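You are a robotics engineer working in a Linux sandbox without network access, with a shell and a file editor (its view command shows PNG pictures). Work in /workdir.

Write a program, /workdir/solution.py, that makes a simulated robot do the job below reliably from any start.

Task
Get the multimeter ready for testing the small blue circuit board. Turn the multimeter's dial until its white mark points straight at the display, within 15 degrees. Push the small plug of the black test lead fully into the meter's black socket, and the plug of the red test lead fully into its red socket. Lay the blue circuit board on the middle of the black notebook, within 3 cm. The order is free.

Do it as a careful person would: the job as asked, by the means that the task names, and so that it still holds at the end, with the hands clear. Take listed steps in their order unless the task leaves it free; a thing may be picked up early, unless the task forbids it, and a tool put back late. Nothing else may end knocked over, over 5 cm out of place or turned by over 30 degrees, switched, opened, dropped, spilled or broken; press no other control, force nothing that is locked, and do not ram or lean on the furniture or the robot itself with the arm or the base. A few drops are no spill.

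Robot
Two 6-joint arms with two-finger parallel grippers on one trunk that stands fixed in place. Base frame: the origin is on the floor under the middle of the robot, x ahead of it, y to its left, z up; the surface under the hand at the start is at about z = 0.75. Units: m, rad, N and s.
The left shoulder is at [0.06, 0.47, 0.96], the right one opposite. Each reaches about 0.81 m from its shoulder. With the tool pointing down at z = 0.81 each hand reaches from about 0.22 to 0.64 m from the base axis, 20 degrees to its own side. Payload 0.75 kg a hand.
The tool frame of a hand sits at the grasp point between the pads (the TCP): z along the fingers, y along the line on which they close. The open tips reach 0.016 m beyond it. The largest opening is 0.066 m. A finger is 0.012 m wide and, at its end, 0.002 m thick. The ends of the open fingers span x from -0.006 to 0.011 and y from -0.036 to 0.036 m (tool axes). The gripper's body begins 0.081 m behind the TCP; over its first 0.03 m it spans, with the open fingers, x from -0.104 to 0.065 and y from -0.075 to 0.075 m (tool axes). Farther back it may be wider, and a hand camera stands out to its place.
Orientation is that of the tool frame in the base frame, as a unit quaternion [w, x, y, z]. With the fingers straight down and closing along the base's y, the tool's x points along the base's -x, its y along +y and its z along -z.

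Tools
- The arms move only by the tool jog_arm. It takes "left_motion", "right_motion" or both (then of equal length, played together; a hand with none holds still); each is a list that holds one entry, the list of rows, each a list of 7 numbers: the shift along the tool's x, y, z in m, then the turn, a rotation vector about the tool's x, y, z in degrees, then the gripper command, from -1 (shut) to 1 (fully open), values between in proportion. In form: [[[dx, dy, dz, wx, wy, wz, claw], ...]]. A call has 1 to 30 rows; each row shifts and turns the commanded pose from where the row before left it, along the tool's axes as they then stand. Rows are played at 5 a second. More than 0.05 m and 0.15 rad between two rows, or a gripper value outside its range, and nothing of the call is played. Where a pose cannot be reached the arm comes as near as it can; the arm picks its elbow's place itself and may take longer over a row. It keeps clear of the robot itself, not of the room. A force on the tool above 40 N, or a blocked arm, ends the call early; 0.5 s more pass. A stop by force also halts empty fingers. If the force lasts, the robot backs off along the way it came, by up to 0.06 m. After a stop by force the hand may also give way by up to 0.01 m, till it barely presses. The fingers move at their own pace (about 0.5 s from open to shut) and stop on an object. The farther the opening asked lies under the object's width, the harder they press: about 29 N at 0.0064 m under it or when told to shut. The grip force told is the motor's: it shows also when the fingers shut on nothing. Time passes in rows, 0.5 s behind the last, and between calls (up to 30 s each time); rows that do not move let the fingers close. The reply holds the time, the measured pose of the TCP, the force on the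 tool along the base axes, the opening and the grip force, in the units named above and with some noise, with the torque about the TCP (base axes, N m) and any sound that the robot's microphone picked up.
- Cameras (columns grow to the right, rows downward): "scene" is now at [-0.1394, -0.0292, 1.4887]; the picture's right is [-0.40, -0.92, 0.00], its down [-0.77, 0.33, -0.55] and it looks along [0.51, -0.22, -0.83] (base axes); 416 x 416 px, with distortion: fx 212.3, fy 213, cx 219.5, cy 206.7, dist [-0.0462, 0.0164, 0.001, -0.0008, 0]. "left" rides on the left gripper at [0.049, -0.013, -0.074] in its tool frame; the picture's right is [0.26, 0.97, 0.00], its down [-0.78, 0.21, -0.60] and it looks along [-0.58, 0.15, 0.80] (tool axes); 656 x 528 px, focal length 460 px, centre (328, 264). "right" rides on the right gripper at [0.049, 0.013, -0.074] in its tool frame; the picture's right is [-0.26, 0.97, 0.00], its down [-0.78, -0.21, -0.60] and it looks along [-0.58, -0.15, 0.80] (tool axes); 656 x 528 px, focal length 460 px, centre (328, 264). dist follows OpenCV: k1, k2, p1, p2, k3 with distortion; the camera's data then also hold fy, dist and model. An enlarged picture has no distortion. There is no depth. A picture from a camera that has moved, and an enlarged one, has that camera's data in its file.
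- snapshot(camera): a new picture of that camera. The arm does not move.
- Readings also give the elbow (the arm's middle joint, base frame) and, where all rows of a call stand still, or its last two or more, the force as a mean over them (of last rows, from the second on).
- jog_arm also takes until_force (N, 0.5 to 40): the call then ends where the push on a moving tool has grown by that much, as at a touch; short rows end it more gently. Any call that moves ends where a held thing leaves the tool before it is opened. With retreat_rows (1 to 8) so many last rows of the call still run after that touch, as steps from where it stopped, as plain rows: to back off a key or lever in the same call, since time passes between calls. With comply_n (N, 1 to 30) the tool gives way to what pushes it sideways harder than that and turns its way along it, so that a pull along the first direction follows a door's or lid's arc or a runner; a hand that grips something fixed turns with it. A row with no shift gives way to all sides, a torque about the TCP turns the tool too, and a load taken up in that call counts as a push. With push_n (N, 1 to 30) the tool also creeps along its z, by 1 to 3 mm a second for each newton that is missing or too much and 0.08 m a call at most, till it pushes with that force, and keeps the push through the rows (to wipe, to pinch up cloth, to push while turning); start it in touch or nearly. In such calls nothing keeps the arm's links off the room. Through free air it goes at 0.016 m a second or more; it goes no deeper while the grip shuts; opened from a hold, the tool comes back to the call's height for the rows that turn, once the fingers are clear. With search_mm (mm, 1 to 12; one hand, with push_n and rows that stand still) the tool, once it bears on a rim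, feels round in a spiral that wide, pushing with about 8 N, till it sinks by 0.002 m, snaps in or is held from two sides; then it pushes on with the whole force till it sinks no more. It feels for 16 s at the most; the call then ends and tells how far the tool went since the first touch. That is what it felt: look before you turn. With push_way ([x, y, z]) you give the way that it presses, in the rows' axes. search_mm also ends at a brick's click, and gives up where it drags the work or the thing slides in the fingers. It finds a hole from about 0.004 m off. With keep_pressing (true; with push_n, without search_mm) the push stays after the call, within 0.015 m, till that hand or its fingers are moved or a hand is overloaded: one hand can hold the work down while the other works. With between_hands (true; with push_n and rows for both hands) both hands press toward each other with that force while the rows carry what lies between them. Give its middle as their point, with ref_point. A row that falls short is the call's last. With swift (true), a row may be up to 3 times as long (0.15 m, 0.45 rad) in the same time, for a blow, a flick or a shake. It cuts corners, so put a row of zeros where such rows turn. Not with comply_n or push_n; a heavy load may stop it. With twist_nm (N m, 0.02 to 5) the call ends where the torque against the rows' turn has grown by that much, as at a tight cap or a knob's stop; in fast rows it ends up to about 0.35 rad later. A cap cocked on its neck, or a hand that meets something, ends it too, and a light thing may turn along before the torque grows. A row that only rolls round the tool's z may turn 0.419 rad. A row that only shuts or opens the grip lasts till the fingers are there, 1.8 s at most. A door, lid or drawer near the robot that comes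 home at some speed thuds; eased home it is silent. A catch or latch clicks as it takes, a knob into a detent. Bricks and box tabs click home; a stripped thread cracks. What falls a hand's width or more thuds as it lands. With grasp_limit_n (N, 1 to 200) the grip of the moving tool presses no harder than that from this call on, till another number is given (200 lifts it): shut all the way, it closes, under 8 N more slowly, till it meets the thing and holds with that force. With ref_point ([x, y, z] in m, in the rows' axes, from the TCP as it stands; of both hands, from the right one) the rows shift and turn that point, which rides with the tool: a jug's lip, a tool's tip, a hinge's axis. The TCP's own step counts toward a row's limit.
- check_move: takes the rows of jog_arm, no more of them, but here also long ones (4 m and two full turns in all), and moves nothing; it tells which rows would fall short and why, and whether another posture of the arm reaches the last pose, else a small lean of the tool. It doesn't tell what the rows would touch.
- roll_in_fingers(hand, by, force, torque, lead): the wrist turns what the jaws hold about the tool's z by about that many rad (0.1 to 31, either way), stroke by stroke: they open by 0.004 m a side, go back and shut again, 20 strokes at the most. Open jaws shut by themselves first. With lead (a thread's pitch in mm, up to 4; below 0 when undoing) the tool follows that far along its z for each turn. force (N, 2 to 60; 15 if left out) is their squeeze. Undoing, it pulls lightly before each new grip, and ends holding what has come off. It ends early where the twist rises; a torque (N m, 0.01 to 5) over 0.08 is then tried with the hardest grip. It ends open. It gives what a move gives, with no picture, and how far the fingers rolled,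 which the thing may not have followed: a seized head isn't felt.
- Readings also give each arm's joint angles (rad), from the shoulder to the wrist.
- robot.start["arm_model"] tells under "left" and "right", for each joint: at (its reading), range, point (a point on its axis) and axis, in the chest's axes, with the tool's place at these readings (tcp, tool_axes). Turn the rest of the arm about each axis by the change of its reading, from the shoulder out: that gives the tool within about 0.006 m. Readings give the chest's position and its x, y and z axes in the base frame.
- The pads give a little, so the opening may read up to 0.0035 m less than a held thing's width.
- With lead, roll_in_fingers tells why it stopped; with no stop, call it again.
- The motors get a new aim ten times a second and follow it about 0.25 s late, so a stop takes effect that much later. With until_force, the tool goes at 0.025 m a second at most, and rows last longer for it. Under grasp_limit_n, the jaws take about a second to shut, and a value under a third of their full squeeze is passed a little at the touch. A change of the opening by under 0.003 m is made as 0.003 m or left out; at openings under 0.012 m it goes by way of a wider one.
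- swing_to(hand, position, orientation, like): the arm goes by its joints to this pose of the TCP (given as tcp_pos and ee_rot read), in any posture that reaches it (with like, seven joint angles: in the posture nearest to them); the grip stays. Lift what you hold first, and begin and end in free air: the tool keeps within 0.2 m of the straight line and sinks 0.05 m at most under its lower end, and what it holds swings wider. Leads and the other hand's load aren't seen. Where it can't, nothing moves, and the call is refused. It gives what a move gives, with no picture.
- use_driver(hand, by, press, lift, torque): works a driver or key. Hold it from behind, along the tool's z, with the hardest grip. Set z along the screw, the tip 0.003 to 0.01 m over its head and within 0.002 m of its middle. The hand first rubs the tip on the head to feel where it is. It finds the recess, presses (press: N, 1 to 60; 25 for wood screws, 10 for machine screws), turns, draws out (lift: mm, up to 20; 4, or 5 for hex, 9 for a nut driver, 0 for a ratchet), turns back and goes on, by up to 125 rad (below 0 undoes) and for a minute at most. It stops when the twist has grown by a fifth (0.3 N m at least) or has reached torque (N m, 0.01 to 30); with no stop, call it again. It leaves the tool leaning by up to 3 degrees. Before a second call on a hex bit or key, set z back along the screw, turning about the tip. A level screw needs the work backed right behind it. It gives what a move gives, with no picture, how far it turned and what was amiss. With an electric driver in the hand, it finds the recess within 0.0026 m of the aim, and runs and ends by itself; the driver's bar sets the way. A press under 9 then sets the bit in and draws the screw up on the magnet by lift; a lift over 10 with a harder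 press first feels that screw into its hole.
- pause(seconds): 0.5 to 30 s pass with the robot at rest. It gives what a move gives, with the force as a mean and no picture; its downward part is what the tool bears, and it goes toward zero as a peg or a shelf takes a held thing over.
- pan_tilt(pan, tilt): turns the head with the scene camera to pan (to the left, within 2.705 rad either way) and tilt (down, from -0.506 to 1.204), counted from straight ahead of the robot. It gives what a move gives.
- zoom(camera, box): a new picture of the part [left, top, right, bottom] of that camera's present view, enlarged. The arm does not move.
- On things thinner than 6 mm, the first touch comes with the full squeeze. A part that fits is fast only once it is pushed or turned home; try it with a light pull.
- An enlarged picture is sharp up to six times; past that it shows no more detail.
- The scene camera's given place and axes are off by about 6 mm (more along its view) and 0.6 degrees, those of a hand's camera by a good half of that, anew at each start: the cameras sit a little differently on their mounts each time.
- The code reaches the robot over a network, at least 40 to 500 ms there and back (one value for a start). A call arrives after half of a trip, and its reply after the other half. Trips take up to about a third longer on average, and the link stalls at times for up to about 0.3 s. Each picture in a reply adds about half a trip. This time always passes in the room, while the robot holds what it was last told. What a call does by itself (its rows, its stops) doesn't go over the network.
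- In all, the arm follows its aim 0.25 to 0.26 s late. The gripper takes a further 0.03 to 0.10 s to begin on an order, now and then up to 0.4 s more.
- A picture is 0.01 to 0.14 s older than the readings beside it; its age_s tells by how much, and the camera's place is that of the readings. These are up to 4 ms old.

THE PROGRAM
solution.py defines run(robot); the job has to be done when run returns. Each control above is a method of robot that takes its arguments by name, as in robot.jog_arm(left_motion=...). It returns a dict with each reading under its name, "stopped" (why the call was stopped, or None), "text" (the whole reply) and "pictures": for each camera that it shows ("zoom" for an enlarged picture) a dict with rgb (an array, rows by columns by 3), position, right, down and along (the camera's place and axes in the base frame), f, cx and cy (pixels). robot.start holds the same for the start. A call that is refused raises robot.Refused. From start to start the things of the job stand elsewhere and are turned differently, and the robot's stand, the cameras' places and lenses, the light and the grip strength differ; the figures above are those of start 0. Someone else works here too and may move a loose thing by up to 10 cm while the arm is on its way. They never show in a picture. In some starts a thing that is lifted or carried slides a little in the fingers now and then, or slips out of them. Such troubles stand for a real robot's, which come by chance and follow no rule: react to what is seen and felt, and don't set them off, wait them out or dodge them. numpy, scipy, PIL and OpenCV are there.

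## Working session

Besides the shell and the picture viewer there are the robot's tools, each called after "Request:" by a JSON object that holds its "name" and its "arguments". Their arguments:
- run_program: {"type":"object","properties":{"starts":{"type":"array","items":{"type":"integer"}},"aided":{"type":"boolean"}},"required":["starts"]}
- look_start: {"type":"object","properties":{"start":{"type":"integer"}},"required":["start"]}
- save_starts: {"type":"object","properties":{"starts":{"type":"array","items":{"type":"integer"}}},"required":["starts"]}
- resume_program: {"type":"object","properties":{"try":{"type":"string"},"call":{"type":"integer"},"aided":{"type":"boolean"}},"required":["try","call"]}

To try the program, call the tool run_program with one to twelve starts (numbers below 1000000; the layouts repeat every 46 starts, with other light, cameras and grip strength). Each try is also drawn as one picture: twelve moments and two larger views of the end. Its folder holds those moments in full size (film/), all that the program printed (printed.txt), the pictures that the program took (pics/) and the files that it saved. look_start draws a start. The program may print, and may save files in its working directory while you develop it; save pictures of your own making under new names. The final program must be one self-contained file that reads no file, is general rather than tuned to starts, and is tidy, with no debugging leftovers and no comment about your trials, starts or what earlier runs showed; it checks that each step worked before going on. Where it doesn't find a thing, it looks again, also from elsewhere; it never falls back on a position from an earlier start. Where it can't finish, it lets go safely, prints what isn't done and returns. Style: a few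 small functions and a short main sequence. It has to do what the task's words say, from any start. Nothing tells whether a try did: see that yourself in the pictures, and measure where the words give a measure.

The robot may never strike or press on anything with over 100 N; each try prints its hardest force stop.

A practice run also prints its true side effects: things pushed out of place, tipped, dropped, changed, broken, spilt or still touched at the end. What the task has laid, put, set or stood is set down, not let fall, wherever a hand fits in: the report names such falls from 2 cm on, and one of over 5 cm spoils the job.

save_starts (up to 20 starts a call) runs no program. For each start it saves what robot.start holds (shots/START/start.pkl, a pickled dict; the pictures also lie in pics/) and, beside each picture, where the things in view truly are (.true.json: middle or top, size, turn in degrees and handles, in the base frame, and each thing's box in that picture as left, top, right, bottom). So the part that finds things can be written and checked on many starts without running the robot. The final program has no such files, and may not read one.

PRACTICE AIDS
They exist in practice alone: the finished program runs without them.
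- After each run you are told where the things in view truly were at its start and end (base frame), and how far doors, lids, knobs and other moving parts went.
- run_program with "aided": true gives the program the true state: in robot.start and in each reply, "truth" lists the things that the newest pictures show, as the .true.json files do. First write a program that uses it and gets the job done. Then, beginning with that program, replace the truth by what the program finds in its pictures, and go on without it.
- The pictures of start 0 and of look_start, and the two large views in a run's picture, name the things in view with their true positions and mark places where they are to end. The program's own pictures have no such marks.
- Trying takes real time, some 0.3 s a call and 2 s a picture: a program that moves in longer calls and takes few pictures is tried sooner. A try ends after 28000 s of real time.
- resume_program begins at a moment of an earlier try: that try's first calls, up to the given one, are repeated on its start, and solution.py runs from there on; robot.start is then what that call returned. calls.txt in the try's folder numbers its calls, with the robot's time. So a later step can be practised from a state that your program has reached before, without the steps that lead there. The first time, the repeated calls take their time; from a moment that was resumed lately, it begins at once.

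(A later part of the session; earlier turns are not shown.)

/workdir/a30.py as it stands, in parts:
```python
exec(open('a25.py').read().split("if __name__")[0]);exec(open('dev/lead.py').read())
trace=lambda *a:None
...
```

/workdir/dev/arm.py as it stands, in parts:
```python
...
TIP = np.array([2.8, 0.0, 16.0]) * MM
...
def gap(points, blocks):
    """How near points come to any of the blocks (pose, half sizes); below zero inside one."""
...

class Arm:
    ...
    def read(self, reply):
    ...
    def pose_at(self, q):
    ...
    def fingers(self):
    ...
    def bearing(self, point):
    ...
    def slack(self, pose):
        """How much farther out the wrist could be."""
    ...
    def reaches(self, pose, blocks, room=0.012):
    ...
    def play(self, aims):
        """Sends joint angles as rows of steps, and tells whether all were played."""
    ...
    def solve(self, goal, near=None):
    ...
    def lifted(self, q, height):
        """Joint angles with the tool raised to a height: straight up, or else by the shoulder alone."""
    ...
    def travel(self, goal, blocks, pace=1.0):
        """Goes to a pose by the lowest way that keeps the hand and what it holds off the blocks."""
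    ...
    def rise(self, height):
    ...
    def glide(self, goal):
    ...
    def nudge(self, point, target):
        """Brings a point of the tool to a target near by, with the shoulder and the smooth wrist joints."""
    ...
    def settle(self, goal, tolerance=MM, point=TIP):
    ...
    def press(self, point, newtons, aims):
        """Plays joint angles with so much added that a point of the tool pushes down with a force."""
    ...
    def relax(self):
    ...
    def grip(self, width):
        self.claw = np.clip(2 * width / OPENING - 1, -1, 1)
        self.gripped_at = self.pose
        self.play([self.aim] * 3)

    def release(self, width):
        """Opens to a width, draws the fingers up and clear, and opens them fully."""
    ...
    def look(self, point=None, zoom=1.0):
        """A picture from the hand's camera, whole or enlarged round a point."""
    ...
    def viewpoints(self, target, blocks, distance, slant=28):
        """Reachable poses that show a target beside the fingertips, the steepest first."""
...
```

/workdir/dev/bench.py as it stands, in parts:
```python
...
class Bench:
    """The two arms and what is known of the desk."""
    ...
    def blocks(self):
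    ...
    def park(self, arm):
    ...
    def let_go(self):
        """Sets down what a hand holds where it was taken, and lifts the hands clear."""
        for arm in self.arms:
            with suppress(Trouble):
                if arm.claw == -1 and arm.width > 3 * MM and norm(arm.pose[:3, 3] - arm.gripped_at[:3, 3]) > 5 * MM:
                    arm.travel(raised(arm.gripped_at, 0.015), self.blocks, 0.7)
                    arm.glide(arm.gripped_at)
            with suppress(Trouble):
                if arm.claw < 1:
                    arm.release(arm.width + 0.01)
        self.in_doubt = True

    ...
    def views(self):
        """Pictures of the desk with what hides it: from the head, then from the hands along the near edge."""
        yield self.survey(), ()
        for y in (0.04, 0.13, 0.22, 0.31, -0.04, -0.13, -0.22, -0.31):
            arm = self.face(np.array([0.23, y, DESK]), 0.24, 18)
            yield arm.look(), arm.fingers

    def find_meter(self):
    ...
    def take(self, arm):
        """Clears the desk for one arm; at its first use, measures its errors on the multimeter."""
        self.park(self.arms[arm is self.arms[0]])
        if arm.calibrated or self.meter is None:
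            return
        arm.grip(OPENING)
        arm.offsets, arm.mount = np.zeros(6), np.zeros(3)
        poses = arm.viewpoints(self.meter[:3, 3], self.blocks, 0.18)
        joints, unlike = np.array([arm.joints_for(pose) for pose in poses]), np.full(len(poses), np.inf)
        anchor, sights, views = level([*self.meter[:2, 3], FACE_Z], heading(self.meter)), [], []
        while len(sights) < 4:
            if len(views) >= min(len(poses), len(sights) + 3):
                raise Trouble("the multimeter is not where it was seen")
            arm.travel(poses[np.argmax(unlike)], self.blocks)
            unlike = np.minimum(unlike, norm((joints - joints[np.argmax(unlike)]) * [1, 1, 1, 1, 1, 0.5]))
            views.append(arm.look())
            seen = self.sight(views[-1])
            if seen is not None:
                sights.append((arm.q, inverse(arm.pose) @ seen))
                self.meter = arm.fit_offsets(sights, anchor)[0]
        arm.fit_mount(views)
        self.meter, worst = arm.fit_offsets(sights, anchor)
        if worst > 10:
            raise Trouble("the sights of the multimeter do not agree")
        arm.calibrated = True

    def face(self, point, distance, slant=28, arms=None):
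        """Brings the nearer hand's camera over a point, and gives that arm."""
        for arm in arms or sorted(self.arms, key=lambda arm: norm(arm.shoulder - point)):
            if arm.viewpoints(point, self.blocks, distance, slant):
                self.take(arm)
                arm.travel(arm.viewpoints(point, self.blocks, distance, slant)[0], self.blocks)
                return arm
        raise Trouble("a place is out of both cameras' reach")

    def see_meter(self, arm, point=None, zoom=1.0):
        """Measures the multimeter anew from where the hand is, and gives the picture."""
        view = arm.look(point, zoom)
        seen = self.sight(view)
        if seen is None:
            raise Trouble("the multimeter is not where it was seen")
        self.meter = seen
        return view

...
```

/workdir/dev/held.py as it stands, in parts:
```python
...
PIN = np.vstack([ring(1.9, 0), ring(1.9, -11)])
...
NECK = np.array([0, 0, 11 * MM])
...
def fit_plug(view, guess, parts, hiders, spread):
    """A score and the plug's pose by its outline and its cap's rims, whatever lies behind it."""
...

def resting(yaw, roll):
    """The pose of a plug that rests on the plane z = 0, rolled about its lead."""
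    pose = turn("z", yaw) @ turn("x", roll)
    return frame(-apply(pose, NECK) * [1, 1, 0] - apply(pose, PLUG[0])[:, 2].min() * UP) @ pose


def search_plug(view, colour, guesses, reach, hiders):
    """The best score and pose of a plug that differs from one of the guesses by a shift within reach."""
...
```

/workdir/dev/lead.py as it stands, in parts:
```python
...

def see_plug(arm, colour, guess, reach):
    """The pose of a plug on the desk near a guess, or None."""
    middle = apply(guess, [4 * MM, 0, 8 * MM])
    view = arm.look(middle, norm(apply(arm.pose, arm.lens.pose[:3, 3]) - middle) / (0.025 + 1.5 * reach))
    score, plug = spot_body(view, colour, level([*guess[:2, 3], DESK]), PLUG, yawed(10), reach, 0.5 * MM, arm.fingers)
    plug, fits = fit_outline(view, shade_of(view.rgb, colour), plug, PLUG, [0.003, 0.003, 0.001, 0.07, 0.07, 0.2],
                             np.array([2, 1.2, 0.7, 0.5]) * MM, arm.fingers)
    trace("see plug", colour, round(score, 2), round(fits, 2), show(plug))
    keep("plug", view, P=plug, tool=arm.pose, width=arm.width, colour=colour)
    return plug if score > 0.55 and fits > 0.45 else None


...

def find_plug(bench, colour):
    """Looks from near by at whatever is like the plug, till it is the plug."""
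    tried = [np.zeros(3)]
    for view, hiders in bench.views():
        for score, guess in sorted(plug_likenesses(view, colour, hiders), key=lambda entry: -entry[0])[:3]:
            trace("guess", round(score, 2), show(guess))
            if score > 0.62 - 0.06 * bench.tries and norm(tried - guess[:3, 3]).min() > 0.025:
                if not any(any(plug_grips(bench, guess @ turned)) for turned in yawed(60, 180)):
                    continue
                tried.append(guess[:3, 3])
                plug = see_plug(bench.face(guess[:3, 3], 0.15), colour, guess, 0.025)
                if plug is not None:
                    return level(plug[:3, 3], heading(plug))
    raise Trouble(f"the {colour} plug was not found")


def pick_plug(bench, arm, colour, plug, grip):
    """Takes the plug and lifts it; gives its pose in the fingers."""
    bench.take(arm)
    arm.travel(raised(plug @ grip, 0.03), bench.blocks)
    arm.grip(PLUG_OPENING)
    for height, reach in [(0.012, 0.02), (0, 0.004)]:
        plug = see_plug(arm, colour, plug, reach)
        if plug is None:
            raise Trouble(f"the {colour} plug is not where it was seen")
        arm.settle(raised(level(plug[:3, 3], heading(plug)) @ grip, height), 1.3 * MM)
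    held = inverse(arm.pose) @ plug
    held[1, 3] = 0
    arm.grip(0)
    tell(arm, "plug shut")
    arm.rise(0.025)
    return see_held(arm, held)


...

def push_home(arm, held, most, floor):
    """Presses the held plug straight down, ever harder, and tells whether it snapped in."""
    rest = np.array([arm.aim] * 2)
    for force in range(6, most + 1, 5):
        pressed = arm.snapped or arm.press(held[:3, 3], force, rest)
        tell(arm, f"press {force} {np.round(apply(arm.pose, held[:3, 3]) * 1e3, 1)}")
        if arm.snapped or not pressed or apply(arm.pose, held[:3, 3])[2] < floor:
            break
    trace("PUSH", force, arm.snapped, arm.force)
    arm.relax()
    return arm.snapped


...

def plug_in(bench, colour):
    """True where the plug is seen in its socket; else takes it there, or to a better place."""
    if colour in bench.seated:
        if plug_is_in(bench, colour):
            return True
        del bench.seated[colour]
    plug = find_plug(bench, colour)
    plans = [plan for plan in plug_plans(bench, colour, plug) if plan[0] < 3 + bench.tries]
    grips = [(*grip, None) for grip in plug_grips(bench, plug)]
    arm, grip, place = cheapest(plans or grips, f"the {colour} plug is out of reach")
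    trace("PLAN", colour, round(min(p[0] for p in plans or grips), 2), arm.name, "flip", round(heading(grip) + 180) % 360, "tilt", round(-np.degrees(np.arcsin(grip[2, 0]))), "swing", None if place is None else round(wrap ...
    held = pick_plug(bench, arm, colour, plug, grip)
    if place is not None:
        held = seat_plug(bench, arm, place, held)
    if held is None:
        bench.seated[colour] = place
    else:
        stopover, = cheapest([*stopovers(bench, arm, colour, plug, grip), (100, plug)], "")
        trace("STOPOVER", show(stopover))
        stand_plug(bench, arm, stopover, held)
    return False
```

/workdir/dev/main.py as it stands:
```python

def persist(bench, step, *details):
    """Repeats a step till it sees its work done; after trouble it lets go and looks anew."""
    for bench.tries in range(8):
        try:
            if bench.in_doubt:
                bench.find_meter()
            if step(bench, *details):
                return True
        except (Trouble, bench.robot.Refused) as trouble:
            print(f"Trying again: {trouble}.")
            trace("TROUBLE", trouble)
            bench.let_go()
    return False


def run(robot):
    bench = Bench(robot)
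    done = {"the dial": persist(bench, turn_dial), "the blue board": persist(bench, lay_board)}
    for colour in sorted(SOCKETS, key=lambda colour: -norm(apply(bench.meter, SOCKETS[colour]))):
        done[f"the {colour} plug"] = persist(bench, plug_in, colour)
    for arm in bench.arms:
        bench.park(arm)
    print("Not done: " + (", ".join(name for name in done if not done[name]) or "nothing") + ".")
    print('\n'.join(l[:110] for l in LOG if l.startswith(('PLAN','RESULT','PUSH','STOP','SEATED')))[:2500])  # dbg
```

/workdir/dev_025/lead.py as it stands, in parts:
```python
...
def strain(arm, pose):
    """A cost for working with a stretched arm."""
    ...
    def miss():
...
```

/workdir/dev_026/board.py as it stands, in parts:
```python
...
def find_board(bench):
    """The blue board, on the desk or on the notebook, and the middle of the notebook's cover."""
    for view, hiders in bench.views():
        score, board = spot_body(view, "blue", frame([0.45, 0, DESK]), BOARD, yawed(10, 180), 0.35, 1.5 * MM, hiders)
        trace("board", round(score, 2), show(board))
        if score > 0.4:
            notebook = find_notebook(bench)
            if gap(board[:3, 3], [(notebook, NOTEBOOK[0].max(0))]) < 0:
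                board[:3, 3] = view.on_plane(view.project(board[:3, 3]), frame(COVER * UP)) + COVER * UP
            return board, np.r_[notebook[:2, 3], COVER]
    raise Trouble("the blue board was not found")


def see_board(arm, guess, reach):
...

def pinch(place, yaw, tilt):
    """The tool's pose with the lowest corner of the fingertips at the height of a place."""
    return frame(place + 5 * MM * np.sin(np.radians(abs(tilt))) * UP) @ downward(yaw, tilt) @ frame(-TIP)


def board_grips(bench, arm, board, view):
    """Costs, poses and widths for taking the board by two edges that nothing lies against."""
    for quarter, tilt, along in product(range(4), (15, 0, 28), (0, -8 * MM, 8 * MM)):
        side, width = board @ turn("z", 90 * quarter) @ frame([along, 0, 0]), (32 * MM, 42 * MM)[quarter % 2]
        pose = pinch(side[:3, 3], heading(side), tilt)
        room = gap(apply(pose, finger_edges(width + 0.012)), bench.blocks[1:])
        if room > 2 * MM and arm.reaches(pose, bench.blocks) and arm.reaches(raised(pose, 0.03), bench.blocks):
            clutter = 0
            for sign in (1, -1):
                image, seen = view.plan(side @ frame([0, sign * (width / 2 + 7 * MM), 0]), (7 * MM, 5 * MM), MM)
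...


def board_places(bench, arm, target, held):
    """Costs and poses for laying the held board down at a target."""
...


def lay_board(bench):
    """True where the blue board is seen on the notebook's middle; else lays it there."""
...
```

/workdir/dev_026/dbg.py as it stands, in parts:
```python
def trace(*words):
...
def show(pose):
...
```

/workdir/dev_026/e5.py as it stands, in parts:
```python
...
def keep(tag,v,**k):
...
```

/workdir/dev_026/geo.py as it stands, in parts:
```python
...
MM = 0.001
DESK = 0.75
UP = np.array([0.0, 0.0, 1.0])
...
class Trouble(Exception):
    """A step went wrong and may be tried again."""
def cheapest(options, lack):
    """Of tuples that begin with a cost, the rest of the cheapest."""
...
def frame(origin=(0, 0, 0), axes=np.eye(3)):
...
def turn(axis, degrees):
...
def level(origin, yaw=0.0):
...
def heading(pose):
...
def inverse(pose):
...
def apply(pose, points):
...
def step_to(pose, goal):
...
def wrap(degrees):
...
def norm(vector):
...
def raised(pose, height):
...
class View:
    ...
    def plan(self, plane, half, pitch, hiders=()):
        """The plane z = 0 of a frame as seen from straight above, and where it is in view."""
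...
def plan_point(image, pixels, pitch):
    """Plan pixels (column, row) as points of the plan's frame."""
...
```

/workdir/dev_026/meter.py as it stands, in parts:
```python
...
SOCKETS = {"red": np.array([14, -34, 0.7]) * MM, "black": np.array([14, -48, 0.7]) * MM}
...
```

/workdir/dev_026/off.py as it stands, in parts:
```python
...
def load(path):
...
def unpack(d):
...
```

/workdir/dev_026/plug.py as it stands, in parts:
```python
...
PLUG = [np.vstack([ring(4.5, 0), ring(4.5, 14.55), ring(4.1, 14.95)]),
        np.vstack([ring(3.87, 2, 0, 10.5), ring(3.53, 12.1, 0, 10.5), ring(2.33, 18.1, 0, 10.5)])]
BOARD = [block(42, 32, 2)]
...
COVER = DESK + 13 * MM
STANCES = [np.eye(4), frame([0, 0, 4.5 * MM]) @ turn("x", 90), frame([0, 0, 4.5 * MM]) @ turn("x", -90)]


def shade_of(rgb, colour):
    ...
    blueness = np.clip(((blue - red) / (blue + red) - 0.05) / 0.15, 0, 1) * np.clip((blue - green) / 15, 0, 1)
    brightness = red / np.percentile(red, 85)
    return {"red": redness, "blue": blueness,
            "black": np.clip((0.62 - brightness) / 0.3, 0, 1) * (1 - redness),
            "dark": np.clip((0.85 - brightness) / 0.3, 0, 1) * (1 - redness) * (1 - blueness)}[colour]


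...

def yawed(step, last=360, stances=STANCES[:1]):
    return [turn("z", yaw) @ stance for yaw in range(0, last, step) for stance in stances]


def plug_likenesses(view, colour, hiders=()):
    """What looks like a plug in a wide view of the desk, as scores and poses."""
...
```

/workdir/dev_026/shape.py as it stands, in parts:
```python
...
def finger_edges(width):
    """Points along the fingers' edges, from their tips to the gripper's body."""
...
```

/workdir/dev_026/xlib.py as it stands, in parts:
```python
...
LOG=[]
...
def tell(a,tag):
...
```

View /workdir/pics/m.png

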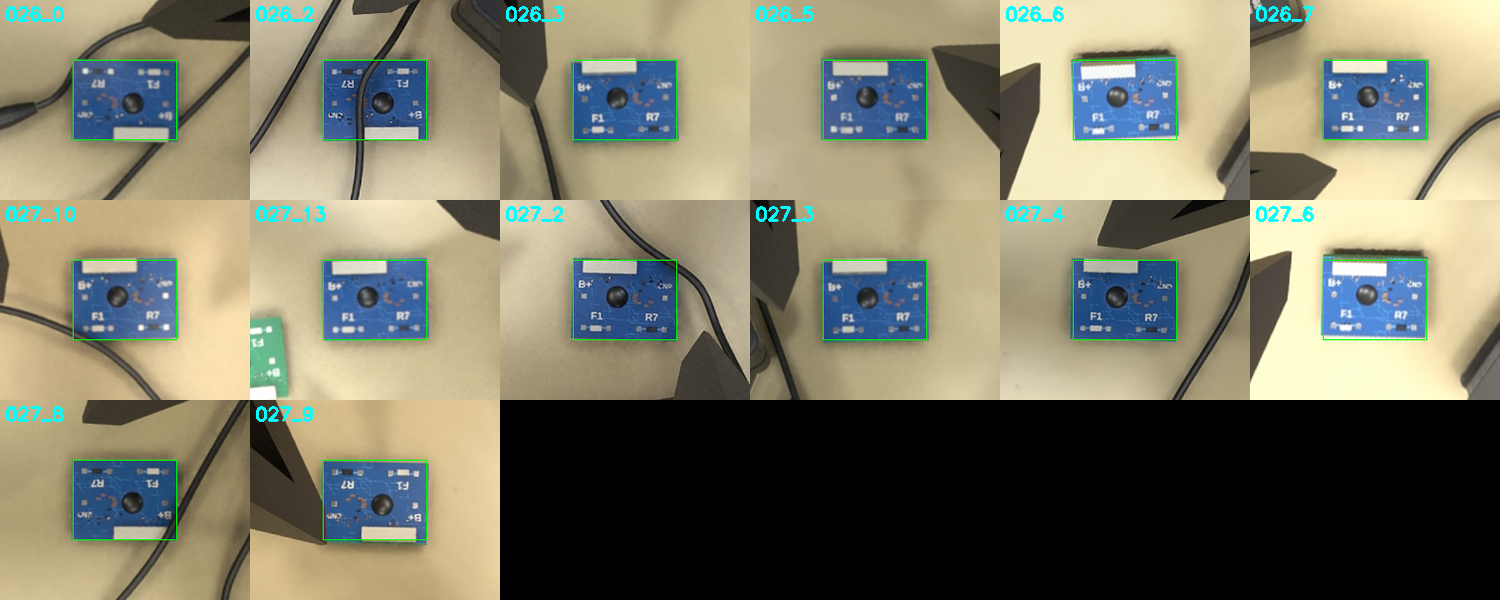

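```bash
cd /workdir && cp -r dev dev_029 && python3 - <<'E'
import re
def sub(path,old,new,count=1):
    s=open(path).read()
    assert old in s,(path,old)
    open(path,'w').write(s.replace(old,new,count))
def between(path,a,b,new):
    s=open(path).read();i=s.index(a);j=s.index(b,i) if b else len(s)
    open(path,'w').write(s[:i]+new+s[j:])

sub('dev/plug.py','''    brightness = red / np.percentile(red, 85)
    return {"red": redness, "blue": blueness,
            "black": np.clip((0.62 - brightness) / 0.3, 0, 1) * (1 - redness),''','''    greenness = np.clip(((green - red) / (green + red) - 0.17) / 0.15, 0, 1)
    brightness = red / np.percentile(red, 85)
    return {"red": redness, "blue": blueness,
            "black": np.clip((0.62 - brightness) / 0.3, 0, 1) * (1 - redness) * (1 - greenness),''')
sub('dev/plug.py','''STANCES = [np.eye(4), frame([0, 0, 4.5 * MM]) @ turn("x", 90), frame([0, 0, 4.5 * MM]) @ turn("x", -90)]\n''','')
between('dev/plug.py','def yawed','def plug_likenesses','''def yawed(step, last=360):
    return [turn("z", yaw) for yaw in range(0, last, step)]


''')
sub('dev/held.py','''def resting(yaw, roll):
    """The pose of a plug that rests on the plane z = 0, rolled about its lead."""
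    pose = turn("z", yaw) @ turn("x", roll)
''','''def resting(yaw, roll):
    """The pose of a plug that rests on the plane z = 0, rolled about its lead."""
    pose = turn("z", yaw) @ turn("x", roll)
''')

sub('dev/arm.py','''        self.gripped_at = self.pose
''','''        self.gripped_at, self.snapped = self.pose, False
''')
sub('dev/bench.py','''if arm.claw == -1 and arm.width > 3 * MM and norm(arm.pose[:3, 3] - arm.gripped_at[:3, 3]) > 5 * MM:''',
'''holds = arm.claw == -1 and arm.width > 3 * MM and not arm.snapped
                if holds and norm(arm.pose[:3, 3] - arm.gripped_at[:3, 3]) > 8 * MM:''')
sub('dev/bench.py','if arm.calibrated or self.meter is None:','if arm.calibrated or self.in_doubt:')
sub('dev/bench.py','''            arm = self.face(np.array([0.23, y, DESK]), 0.24, 18)
            yield arm.look(), arm.fingers
''','''            with suppress(Trouble):
                arm = self.face(np.array([0.23, y, DESK]), 0.24, 18)
                yield arm.look(), arm.fingers
''')
between('dev/bench.py','    def face(','    def see_meter','''    def face(self, point, distance, slant=28, arms=None):
        """Brings the nearer hand's camera over a point, on each try from elsewhere, and gives that arm."""
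        for arm in arms or sorted(self.arms, key=lambda arm: norm(arm.shoulder - point)):
            if arm.viewpoints(point, self.blocks, distance, slant):
                self.take(arm)
                for pose in (arm.viewpoints(point, self.blocks, distance, slant)[:5] * 9)[self.tries:]:
                    arm.travel(pose, self.blocks)
                    return arm
        raise Trouble("a place is out of both cameras' reach")

''')

between('dev/lead.py','def see_plug','def find_plug','''def see_plug(arm, colour, guess, reach, yaws):
    """The pose of a plug on the desk near a guess, as it would stand upright; or None."""
    middle = apply(guess, [4 * MM, 0, 8 * MM])
    view = arm.look(middle, norm(apply(arm.pose, arm.lens.pose[:3, 3]) - middle) / (0.025 + 1.5 * reach))
    foot = level([*apply(guess, NECK)[:2], DESK], heading(guess))
    for rolls, needed in [((0,), 1.0), ((-35, 35), 1.2), ((-90, 90), 1.2)]:
        guesses = [foot @ resting(yaw, roll) for yaw, roll in product(yaws, rolls)]
        score, plug = search_plug(view, colour, guesses, reach, arm.fingers)
        trace("see plug", colour, rolls, round(score, 2), show(plug))
        if not 0.55 < score < needed:
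            break
    keep("plug", view, P=plug, tool=arm.pose, width=arm.width, colour=colour)
    if score >= needed and plug[2, 2] < 0.6:
        trace("LYING", colour)
        raise Trouble(f"the {colour} plug lies on its side")
    return level(apply(plug, 7 * MM * UP) - 7 * MM * UP, heading(plug)) if score >= needed else None


def see_held(arm, held):
    """The plug's pose in the fingers, from the last one."""
    if not 6 * MM < arm.width < 11 * MM:
        arm.play([arm.aim] * 5)
    if not 6 * MM < arm.width < 11 * MM:
        raise Trouble("the plug is not in the fingers")
    view = arm.look(apply(arm.pose, TIP), 2.6)
    near = [arm.fingers[int(arm.lens.pose[1, 3] > 0)]]
    fits = []
    for slid in (0, 4 * MM, -4 * MM, 8 * MM):
        guess = arm.pose @ held @ frame(slid * UP)
        fits.append(fit_plug(view, guess, PLUG + [PIN], near, [0.0015, 0.0007, 0.002, 0.02, 0.12, 0.12]))
        if fits[-1][0] > 1.1:
            break
    score, plug = max(fits, key=lambda fit: fit[0])
    trace("see held", round(score, 2), np.round(step_to(arm.pose @ held, plug) * [1e3, 1e3, 1e3, 57, 57, 57], 1), arm.width)
    keep("held", view, P=plug, tool=arm.pose, width=arm.width, guess=arm.pose @ held)
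    return inverse(arm.pose) @ plug


''')
sub('dev/lead.py','''                plug = see_plug(bench.face(guess[:3, 3], 0.15), colour, guess, 0.025)
                if plug is not None:
                    return level(plug[:3, 3], heading(plug))
''','''                plug = see_plug(bench.face(guess[:3, 3], 0.15), colour, guess, 0.025, range(0, 360, 10))
                if plug is not None:
                    return plug
''')
sub('dev/lead.py','''        plug = see_plug(arm, colour, plug, reach)
''','''        plug = see_plug(arm, colour, plug, reach, (-12, -4, 4, 12))
''')
sub('dev/lead.py','raised(level(plug[:3, 3], heading(plug)) @ grip, height)','raised(plug @ grip, height)')
between('dev/lead.py','def push_home','def plug_in(','''def push_home(arm, base, socket, most):
    """Presses the held plug down, ever harder, till it snaps in or is felt to miss."""
    rest = np.array([arm.aim] * 2)
    for force in range(6, most + 1, 5):
        pressed = arm.snapped or arm.press(base, force, rest)
        off = apply(arm.pose, base) - socket
        trace("  press", force, np.round(off * 1e3, 1), arm.force, arm.snapped)
        if arm.snapped or not pressed or off[2] < -3 * MM or norm(off[:2]) > 3 * MM:
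            break
    trace("PUSH", arm.name, round(arm.slack(arm.pose), 3), force, arm.snapped)
    arm.relax()


def seat_plug(bench, arm, colour, place, held):
    """Brings the held plug over its socket and pushes it in. Gives its last pose in the fingers."""
    def over(height, shift=0.0):
        return bench.meter @ place @ frame([shift, 0, height]) @ inverse(held)

    arm.travel(over(0.025), bench.blocks, 0.7)
    held = see_held(arm, held)
    bench.see_meter(arm)
    for shift, most in [(0, 31), (0, 36), (MM, 31), (-MM, 31), (0, 46)]:
        for height in (11 * MM, 6 * MM):
            arm.settle(over(height), 1.5 * MM, held[:3, 3])
            held = see_held(arm, held)
            with suppress(Trouble):
                bench.see_meter(arm)
            off = step_to(bench.meter @ place, arm.pose @ held)
            trace("  over", np.round(off * [1e3, 1e3, 1e3, 57, 57, 57], 1))
            arm.snapped |= norm(off[:3]) < 1.5 * MM
            tip = apply(inverse(held), TIP)
            if arm.snapped:
                break
            if not (abs(tip[0]) < 5 * MM and 3 * MM < tip[2] < 12 * MM and arm.reaches(over(0), bench.blocks, 0.004)):
                return held
        else:
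            arm.settle(over(3.5 * MM, shift), 0.5 * MM, held[:3, 3])
            arm.nudge(held[:3, 3], apply(over(1.0 * MM, shift), held[:3, 3]))
            push_home(arm, held[:3, 3], apply(over(0, shift), held[:3, 3]), most)
        if arm.snapped:
            bench.seated[colour] = place
            arm.release(14 * MM)
            break
    return held


def plug_is_in(bench, colour):
    """Whether the plug is seen to stand in its socket as it was pushed in."""
    arm = bench.face(apply(bench.meter, [0, -0.02, 0]), 0.16, 22)
    bench.see_meter(arm)
    place = bench.meter @ bench.seated[colour]
    view = arm.look(apply(place, [0, 0, 8 * MM]), 3.5)
    score, plug = fit_plug(view, place, PLUG, arm.fingers, [0.0005, 0.0005, 0.0005, 0.02, 0.02, 0.1])
    trace("SEATED", colour, round(score, 2), np.round(step_to(place, plug) * [1e3, 1e3, 1e3, 57, 57, 57], 1))
    keep("seated", view, P=plug, tool=arm.pose, width=arm.width)
    return score > 0.6


''')
between('dev/lead.py','    if colour in bench.seated:\n        if plug_is_in','    plans = [','''    if colour in bench.seated and plug_is_in(bench, colour):
        return True
    plug = find_plug(bench, colour)
    bench.seated.pop(colour, None)
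''')
between('dev/lead.py','        held = seat_plug(bench, arm, place, held)','        stopover, =','''        held = seat_plug(bench, arm, colour, place, held)
    if colour not in bench.seated:
''')
E
sed -n '/^def plug_in(/,$p' dev/lead.py; python3 vw3.py 4 360 0.6 027_8:laid 027_2:laid 027_3:laid 027_4:laid
```

```text
def plug_in(bench, colour):
    """True where the plug is seen in its socket; else takes it there, or to a better place."""
    if colour in bench.seated and plug_is_in(bench, colour):
        return True
    plug = find_plug(bench, colour)
    bench.seated.pop(colour, None)
    plans = [plan for plan in plug_plans(bench, colour, plug) if plan[0] < 3 + bench.tries]
    grips = [(*grip, None) for grip in plug_grips(bench, plug)]
    arm, grip, place = cheapest(plans or grips, f"the {colour} plug is out of reach")
    trace("PLAN", colour, round(min(p[0] for p in plans or grips), 2), arm.name, "flip", round(heading(grip) + 180) % 360, "tilt", round(-np.degrees(np.arcsin(grip[2, 0]))), "swing", None if place is None else round(wrap(heading(place) - AWAY[colour])))
    held = pick_plug(bench, arm, colour, plug, grip)
    if place is not None:
        held = seat_plug(bench, arm, colour, place, held)
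    if colour not in bench.seated:
        stopover, = cheapest([*stopovers(bench, arm, colour, plug, grip), (100, plug)], "")
        trace("STOPOVER", show(stopover))
        stand_plug(bench, arm, stopover, held)
    return False
```

View /workdir/pics/m.png

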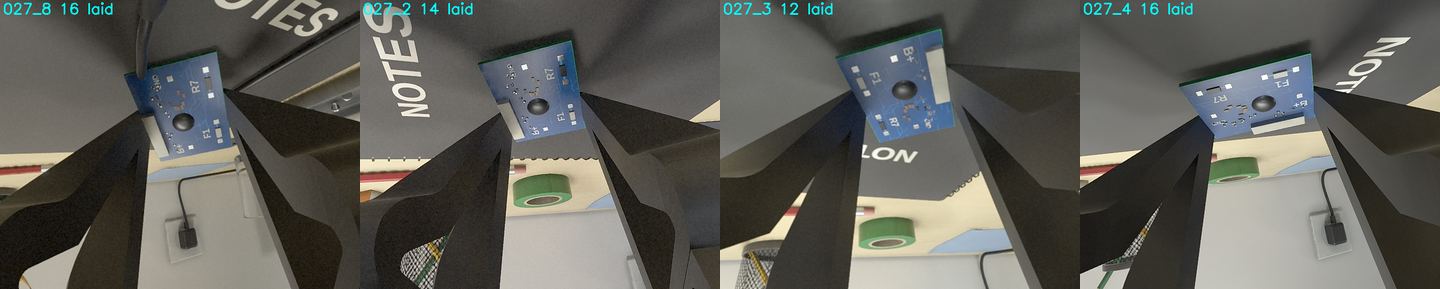

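```bash
cd /workdir && ls shots | tr '\n' ' '; python3 - <<'E'
import json,glob,numpy as np,collections
D=collections.defaultdict(list)
for f in glob.glob('/workdir/shots/*/pics/000_scene.true.json'):
    j=json.load(open(f));j=j if isinstance(j,list) else j.get('things',j)
    for t in j:
        p=t.get('middle') or t.get('top')
        D[t['name']].append(p)
for k,v in D.items():
    v=np.array(v);print(k,len(v),v.min(0),v.max(0))
E
```

```text
0 1 10 11 12 13 14 15 16 17 18 19 2 3 4 5 6 7 8 9 Traceback (most recent call last):
  File "<stdin>", line 9, in <module>
    return umr_minimum(a, axis, None, out, keepdims, initial, where)
TypeError: '<=' not supported between instances of 'NoneType' and 'NoneType'
```

```bash
cd /workdir && python3 - <<'E'
import json,glob,numpy as np,collections
D=collections.defaultdict(list)
for f in glob.glob('/workdir/shots/*/pics/000_*.true.json'):
    j=json.load(open(f));j=j if isinstance(j,list) else j.get('things',j)
    for t in j:
        p=[v for k,v in t.items() if k.startswith(('middle','top','at','pos')) and isinstance(v,list)]
        if p: D[t['name']].append(p[0])
print(j[0])
for k,v in D.items():
    v=np.array(v);print(k,len(v),v.min(0),v.max(0))
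E
```

```text
{'name': 'range dial', 'centre': [0.417, 0.065, 0.78], 'handles': [[0.417, 0.065, 0.783]], 'moves': 'turns', 'axis': [0.0, 0.0, -1.0], 'pivot': [0.417, 0.065, 0.776], 'now': 45.0, 'shut_open': [0.0, 270.0], 'box': [262, 135, 304, 179]}
```

```bash
cd /workdir && python3 - <<'E'
import json,glob,numpy as np,collections
D=collections.defaultdict(list)
for f in glob.glob('/workdir/shots/*/pics/000_scene.true.json'):
    j=json.load(open(f))
    for t in j:
        p=t.get('centre') or t.get('top_centre')
        if p: D[t['name']].append(p)
for k,v in D.items():
    v=np.array(v);print(k,len(v),v.min(0),v.max(0))
E
```

```text
Traceback (most recent call last):
  File "<stdin>", line 6, in <module>
AttributeError: 'str' object has no attribute 'get'
```

```bash
cd /workdir && python3 - <<'E'
import json,glob,numpy as np,collections
D=collections.defaultdict(list)
for f in glob.glob('/workdir/shots/*/pics/000_scene.true.json'):
    j=json.load(open(f))['things']
    for t in j:
        p=t.get('centre') or t.get('top_centre')
        if p: D[t['name']].append(p)
for k,v in D.items():
    v=np.array(v);print(k,len(v),v.min(0),v.max(0))
E
```

```text
range dial 20 [ 0.28 -0.05  0.78] [0.456 0.128 0.78 ]
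test lead plug 13 [ 0.284 -0.195  0.757] [0.445 0.191 0.758]
multimeter 20 [ 0.276 -0.05   0.763] [0.457 0.132 0.763]
salvaged circuit board 20 [ 0.249 -0.175  0.754] [ 0.448 -0.024  0.754]
notebook 20 [ 0.52  -0.176  0.756] [0.647 0.014 0.756]
spare circuit board 18 [ 0.37  -0.29   0.754] [ 0.47  -0.14   0.754]
test probe 36 [ 0.291 -0.26   0.755] [0.403 0.29  0.756]
glass fuse 15 [ 0.492 -0.352  0.757] [ 0.622 -0.203  0.757]
ruler 12 [ 0.426 -0.36   0.751] [ 0.526 -0.26   0.751]
blown fuse 8 [ 0.532 -0.304  0.757] [ 0.632 -0.204  0.757]
test lead 31 [ 0.189 -0.082  0.68 ] [0.417 0.351 0.759]
parts tray 6 [ 0.535 -0.37   0.758] [ 0.635 -0.32   0.758]
power resistor 8 [ 0.486 -0.41   0.758] [ 0.63  -0.358  0.758]
small battery 49 [0.461 0.088 0.759] [0.574 0.296 0.759]
case screw 32 [ 0.502 -0.003  0.756] [0.566 0.158 0.756]
screw tray 3 [0.525 0.05  0.756] [0.525 0.1   0.756]
battery tray 5 [0.51  0.12  0.758] [0.56  0.27  0.758]
steel parts dish 4 [ 0.35  -0.48   0.771] [ 0.4   -0.43   0.771]
```

```bash
cd /workdir && cat > ed.py <<'E'
def sub(path,old,new,count=1):
    s=open(path).read()
    assert old in s,(path,old)
    open(path,'w').write(s.replace(old,new,count))
def between(path,a,b,new):
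    s=open(path).read();i=s.index(a);j=s.index(b,i) if b else len(s)
    open(path,'w').write(s[:i]+new+s[j:])
E
python3 - <<'E'
from ed import *
sub('dev/board.py','frame([0.45, 0, DESK]), BOARD, yawed(10, 180), 0.35,','frame([0.42, 0, DESK]), BOARD, yawed(10, 180), 0.3,')
sub('dev/board.py','def pinch(','''def leads_round(view, board, hiders):
    """Where leads lie just outside the board's edge."""
    plane = raised(board, 2 * MM)
    image, seen = view.plan(plane, (0.04, 0.035), 0.5 * MM, hiders)
    spots = plan_point(image, np.dstack(np.indices(seen.shape)[::-1]), 0.5 * MM)
    outside = np.max(abs(spots[..., :2]) - BOARD[0].max(0)[:2], -1)
    dark = image[..., 1] < 0.45 * np.percentile(image[..., 1], 70)
    return apply(plane, spots[seen & dark & (abs(outside - 5 * MM) < MM)])


def pinch(''')
between('dev/board.py','def board_grips','def board_places','''def board_grips(bench, arm, board, leads):
    """Costs, poses and widths for taking the board by two edges, with no lead at or between the
    fingers; and the way to draw the board out from under the leads."""
    for quarter, tilt, along in product(range(4), (15, 0, 28), (0, -8 * MM, 8 * MM)):
        side, width = board @ turn("z", 90 * quarter) @ frame([along, 0, 0]), (32 * MM, 42 * MM)[quarter % 2]
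        pose = pinch(side[:3, 3], heading(side), tilt)
        room = gap(apply(pose, finger_edges(width + 0.012)), bench.blocks[1:])
        if room > 2 * MM and arm.reaches(pose, bench.blocks) and arm.reaches(raised(pose, 0.03), bench.blocks):
            x, y, _ = apply(inverse(side), leads).T
            at_fingers, ahead, behind = (min(np.sum(where) / 20, 1) for where in
                                         ((abs(x) < 8 * MM) & (abs(y) > width / 2), x > 0, x < 0))
            outward = abs(wrap(heading(side) - arm.bearing(side[:3, 3])))
            cost = at_fingers + min(ahead, behind) + abs(tilt - 15) / 50 + outward / 400 + 15 * abs(along)
            yield cost + arm.strain(pose), pose, width, side[:3, 0] * 0.04 * (behind - ahead)


''')
between('dev/board.py','def lay_board',None,'''def lay_board(bench, only_if_free=False):
    """True where the blue board is seen on the notebook's middle, or is left for later as a lead
    lies on it; else lays it there."""
    board, middle = find_board(bench)
    way = middle - board[:3, 3]
    if norm(way[:2]) < 0.02:
        return True
    arm = bench.face(board[:3, 3], 0.17, arms=[min(bench.arms, key=lambda arm: max(norm([middle, board[:3, 3]] - arm.shoulder)))])
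    board, view = see_board(arm, board, 0.025)
    leads = leads_round(view, board, arm.fingers)
    trace("PLAN leads", len(leads))
    if only_if_free and len(leads) > 10:
        return True
    pose, width, away = cheapest(board_grips(bench, arm, board, leads), "the blue board is out of reach")
    place, = cheapest(board_places(bench, arm, board[:3, 3] + way, inverse(pose) @ board), "the notebook is out of reach")
    trace("PLAN board", arm.name, width, np.round(away, 3), round(arm.slack(place), 3), show(pose), show(place))
    arm.travel(raised(pose, 0.03), bench.blocks)
    pose = frame(see_board(arm, board, 0.008)[0][:3, 3] - board[:3, 3]) @ pose
    arm.grip(width + 0.012)
    arm.settle(raised(pose, 0.01), 1.5 * MM)
    arm.glide(raised(pose, -2 * MM))
    arm.grip(0)
    tell(arm, "board shut")
    if abs(arm.width - width) < 5 * MM:
        drawn = frame(away + 8 * MM * UP) @ pose
        if norm(away) > 0.01 and gap(board[:3, 3] + away, bench.blocks[1:]) > 0.03 and arm.reaches(drawn, bench.blocks):
            arm.glide(raised(pose, 6 * MM))
            arm.glide(drawn)
            keep("laid", arm.look())
        arm.rise(0.02)
        arm.travel(arm.pose_at(arm.lifted(arm.solve(place), place[2, 3] + 0.022)), bench.blocks, 0.6)
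        tell(arm, "board over")
        arm.glide(raised(place, -2 * MM))
        tell(arm, "board laid")
        keep("laid", arm.look())
    arm.release(width + 0.012)
    return False
''')
sub('dev/lead.py','''        for height in (11 * MM, 6 * MM):
''','''        last_seen = bench.meter
        for height in (11 * MM, 6 * MM):
''')
sub('dev/lead.py','''        else:
            arm.settle(over(3.5''','''        else:
            if bench.meter is last_seen:
                raise Trouble("the multimeter is not where it was seen")
            arm.settle(over(3.5''')
between('dev/main.py','def persist',None,'''def persist(bench, step, *details):
    """Repeats a step till it sees its work done; after trouble it lets go and looks anew."""
    for bench.tries in range(8):
        try:
            if bench.in_doubt:
                bench.find_meter()
            if step(bench, *details):
                return True
        except (Trouble, bench.robot.Refused) as trouble:
            print(f"Trying again: {trouble}.")
            trace("TROUBLE", trouble)
            bench.let_go()
    return False


def run(robot):
    bench = Bench(robot)
    persist(bench, turn_dial)
    persist(bench, lay_board, True)
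    colours = sorted(SOCKETS, key=lambda colour: -norm(apply(bench.meter, SOCKETS[colour])))
    steps = {f"the {colour} plug": (plug_in, colour) for colour in colours}
    steps |= {"the blue board": (lay_board,), "the dial": (turn_dial,)}
    for _ in range(3):
        grips = [arm.gripped_at for arm in bench.arms]
        left = [name for name, step in steps.items() if not persist(bench, *step)]
        if all(arm.gripped_at is grip for arm, grip in zip(bench.arms, grips)):
            break
    for arm in bench.arms:
        with suppress(Trouble):
            bench.park(arm)
    print("Not done: " + ", ".join(left) + "." if left else "All done.")
    print('\\n'.join(l[:60] for l in LOG if l.startswith(('PLAN r','PLAN bl','PLAN le','PUSH','STOP','LYING')))[:1500])  # dbg
''')
E
cat > a40.py <<'E'
exec(''.join(open(f'dev/{n}.py').read() for n in ('geo','dbg','meter','shape','plug','held','arm','board','off')))
for run,d in pickle.load(open('boardset.pkl','rb')):
    v=unpack(d);L=leads_round(v,d['P'],());print(run[5:],len(L),end='; ')
E
python3 a40.py; ./mk.sh xlib.py main.py
```

```text
026_start0 137; 026_start2 108; 026_start3 0; 026_start5 89; 026_start6 3; 026_start7 0; 027_start10 68; 027_start13 0; 027_start2 94; 027_start3 0; 027_start4 103; 027_start6 25; 027_start8 81; 027_start9 218; 
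```

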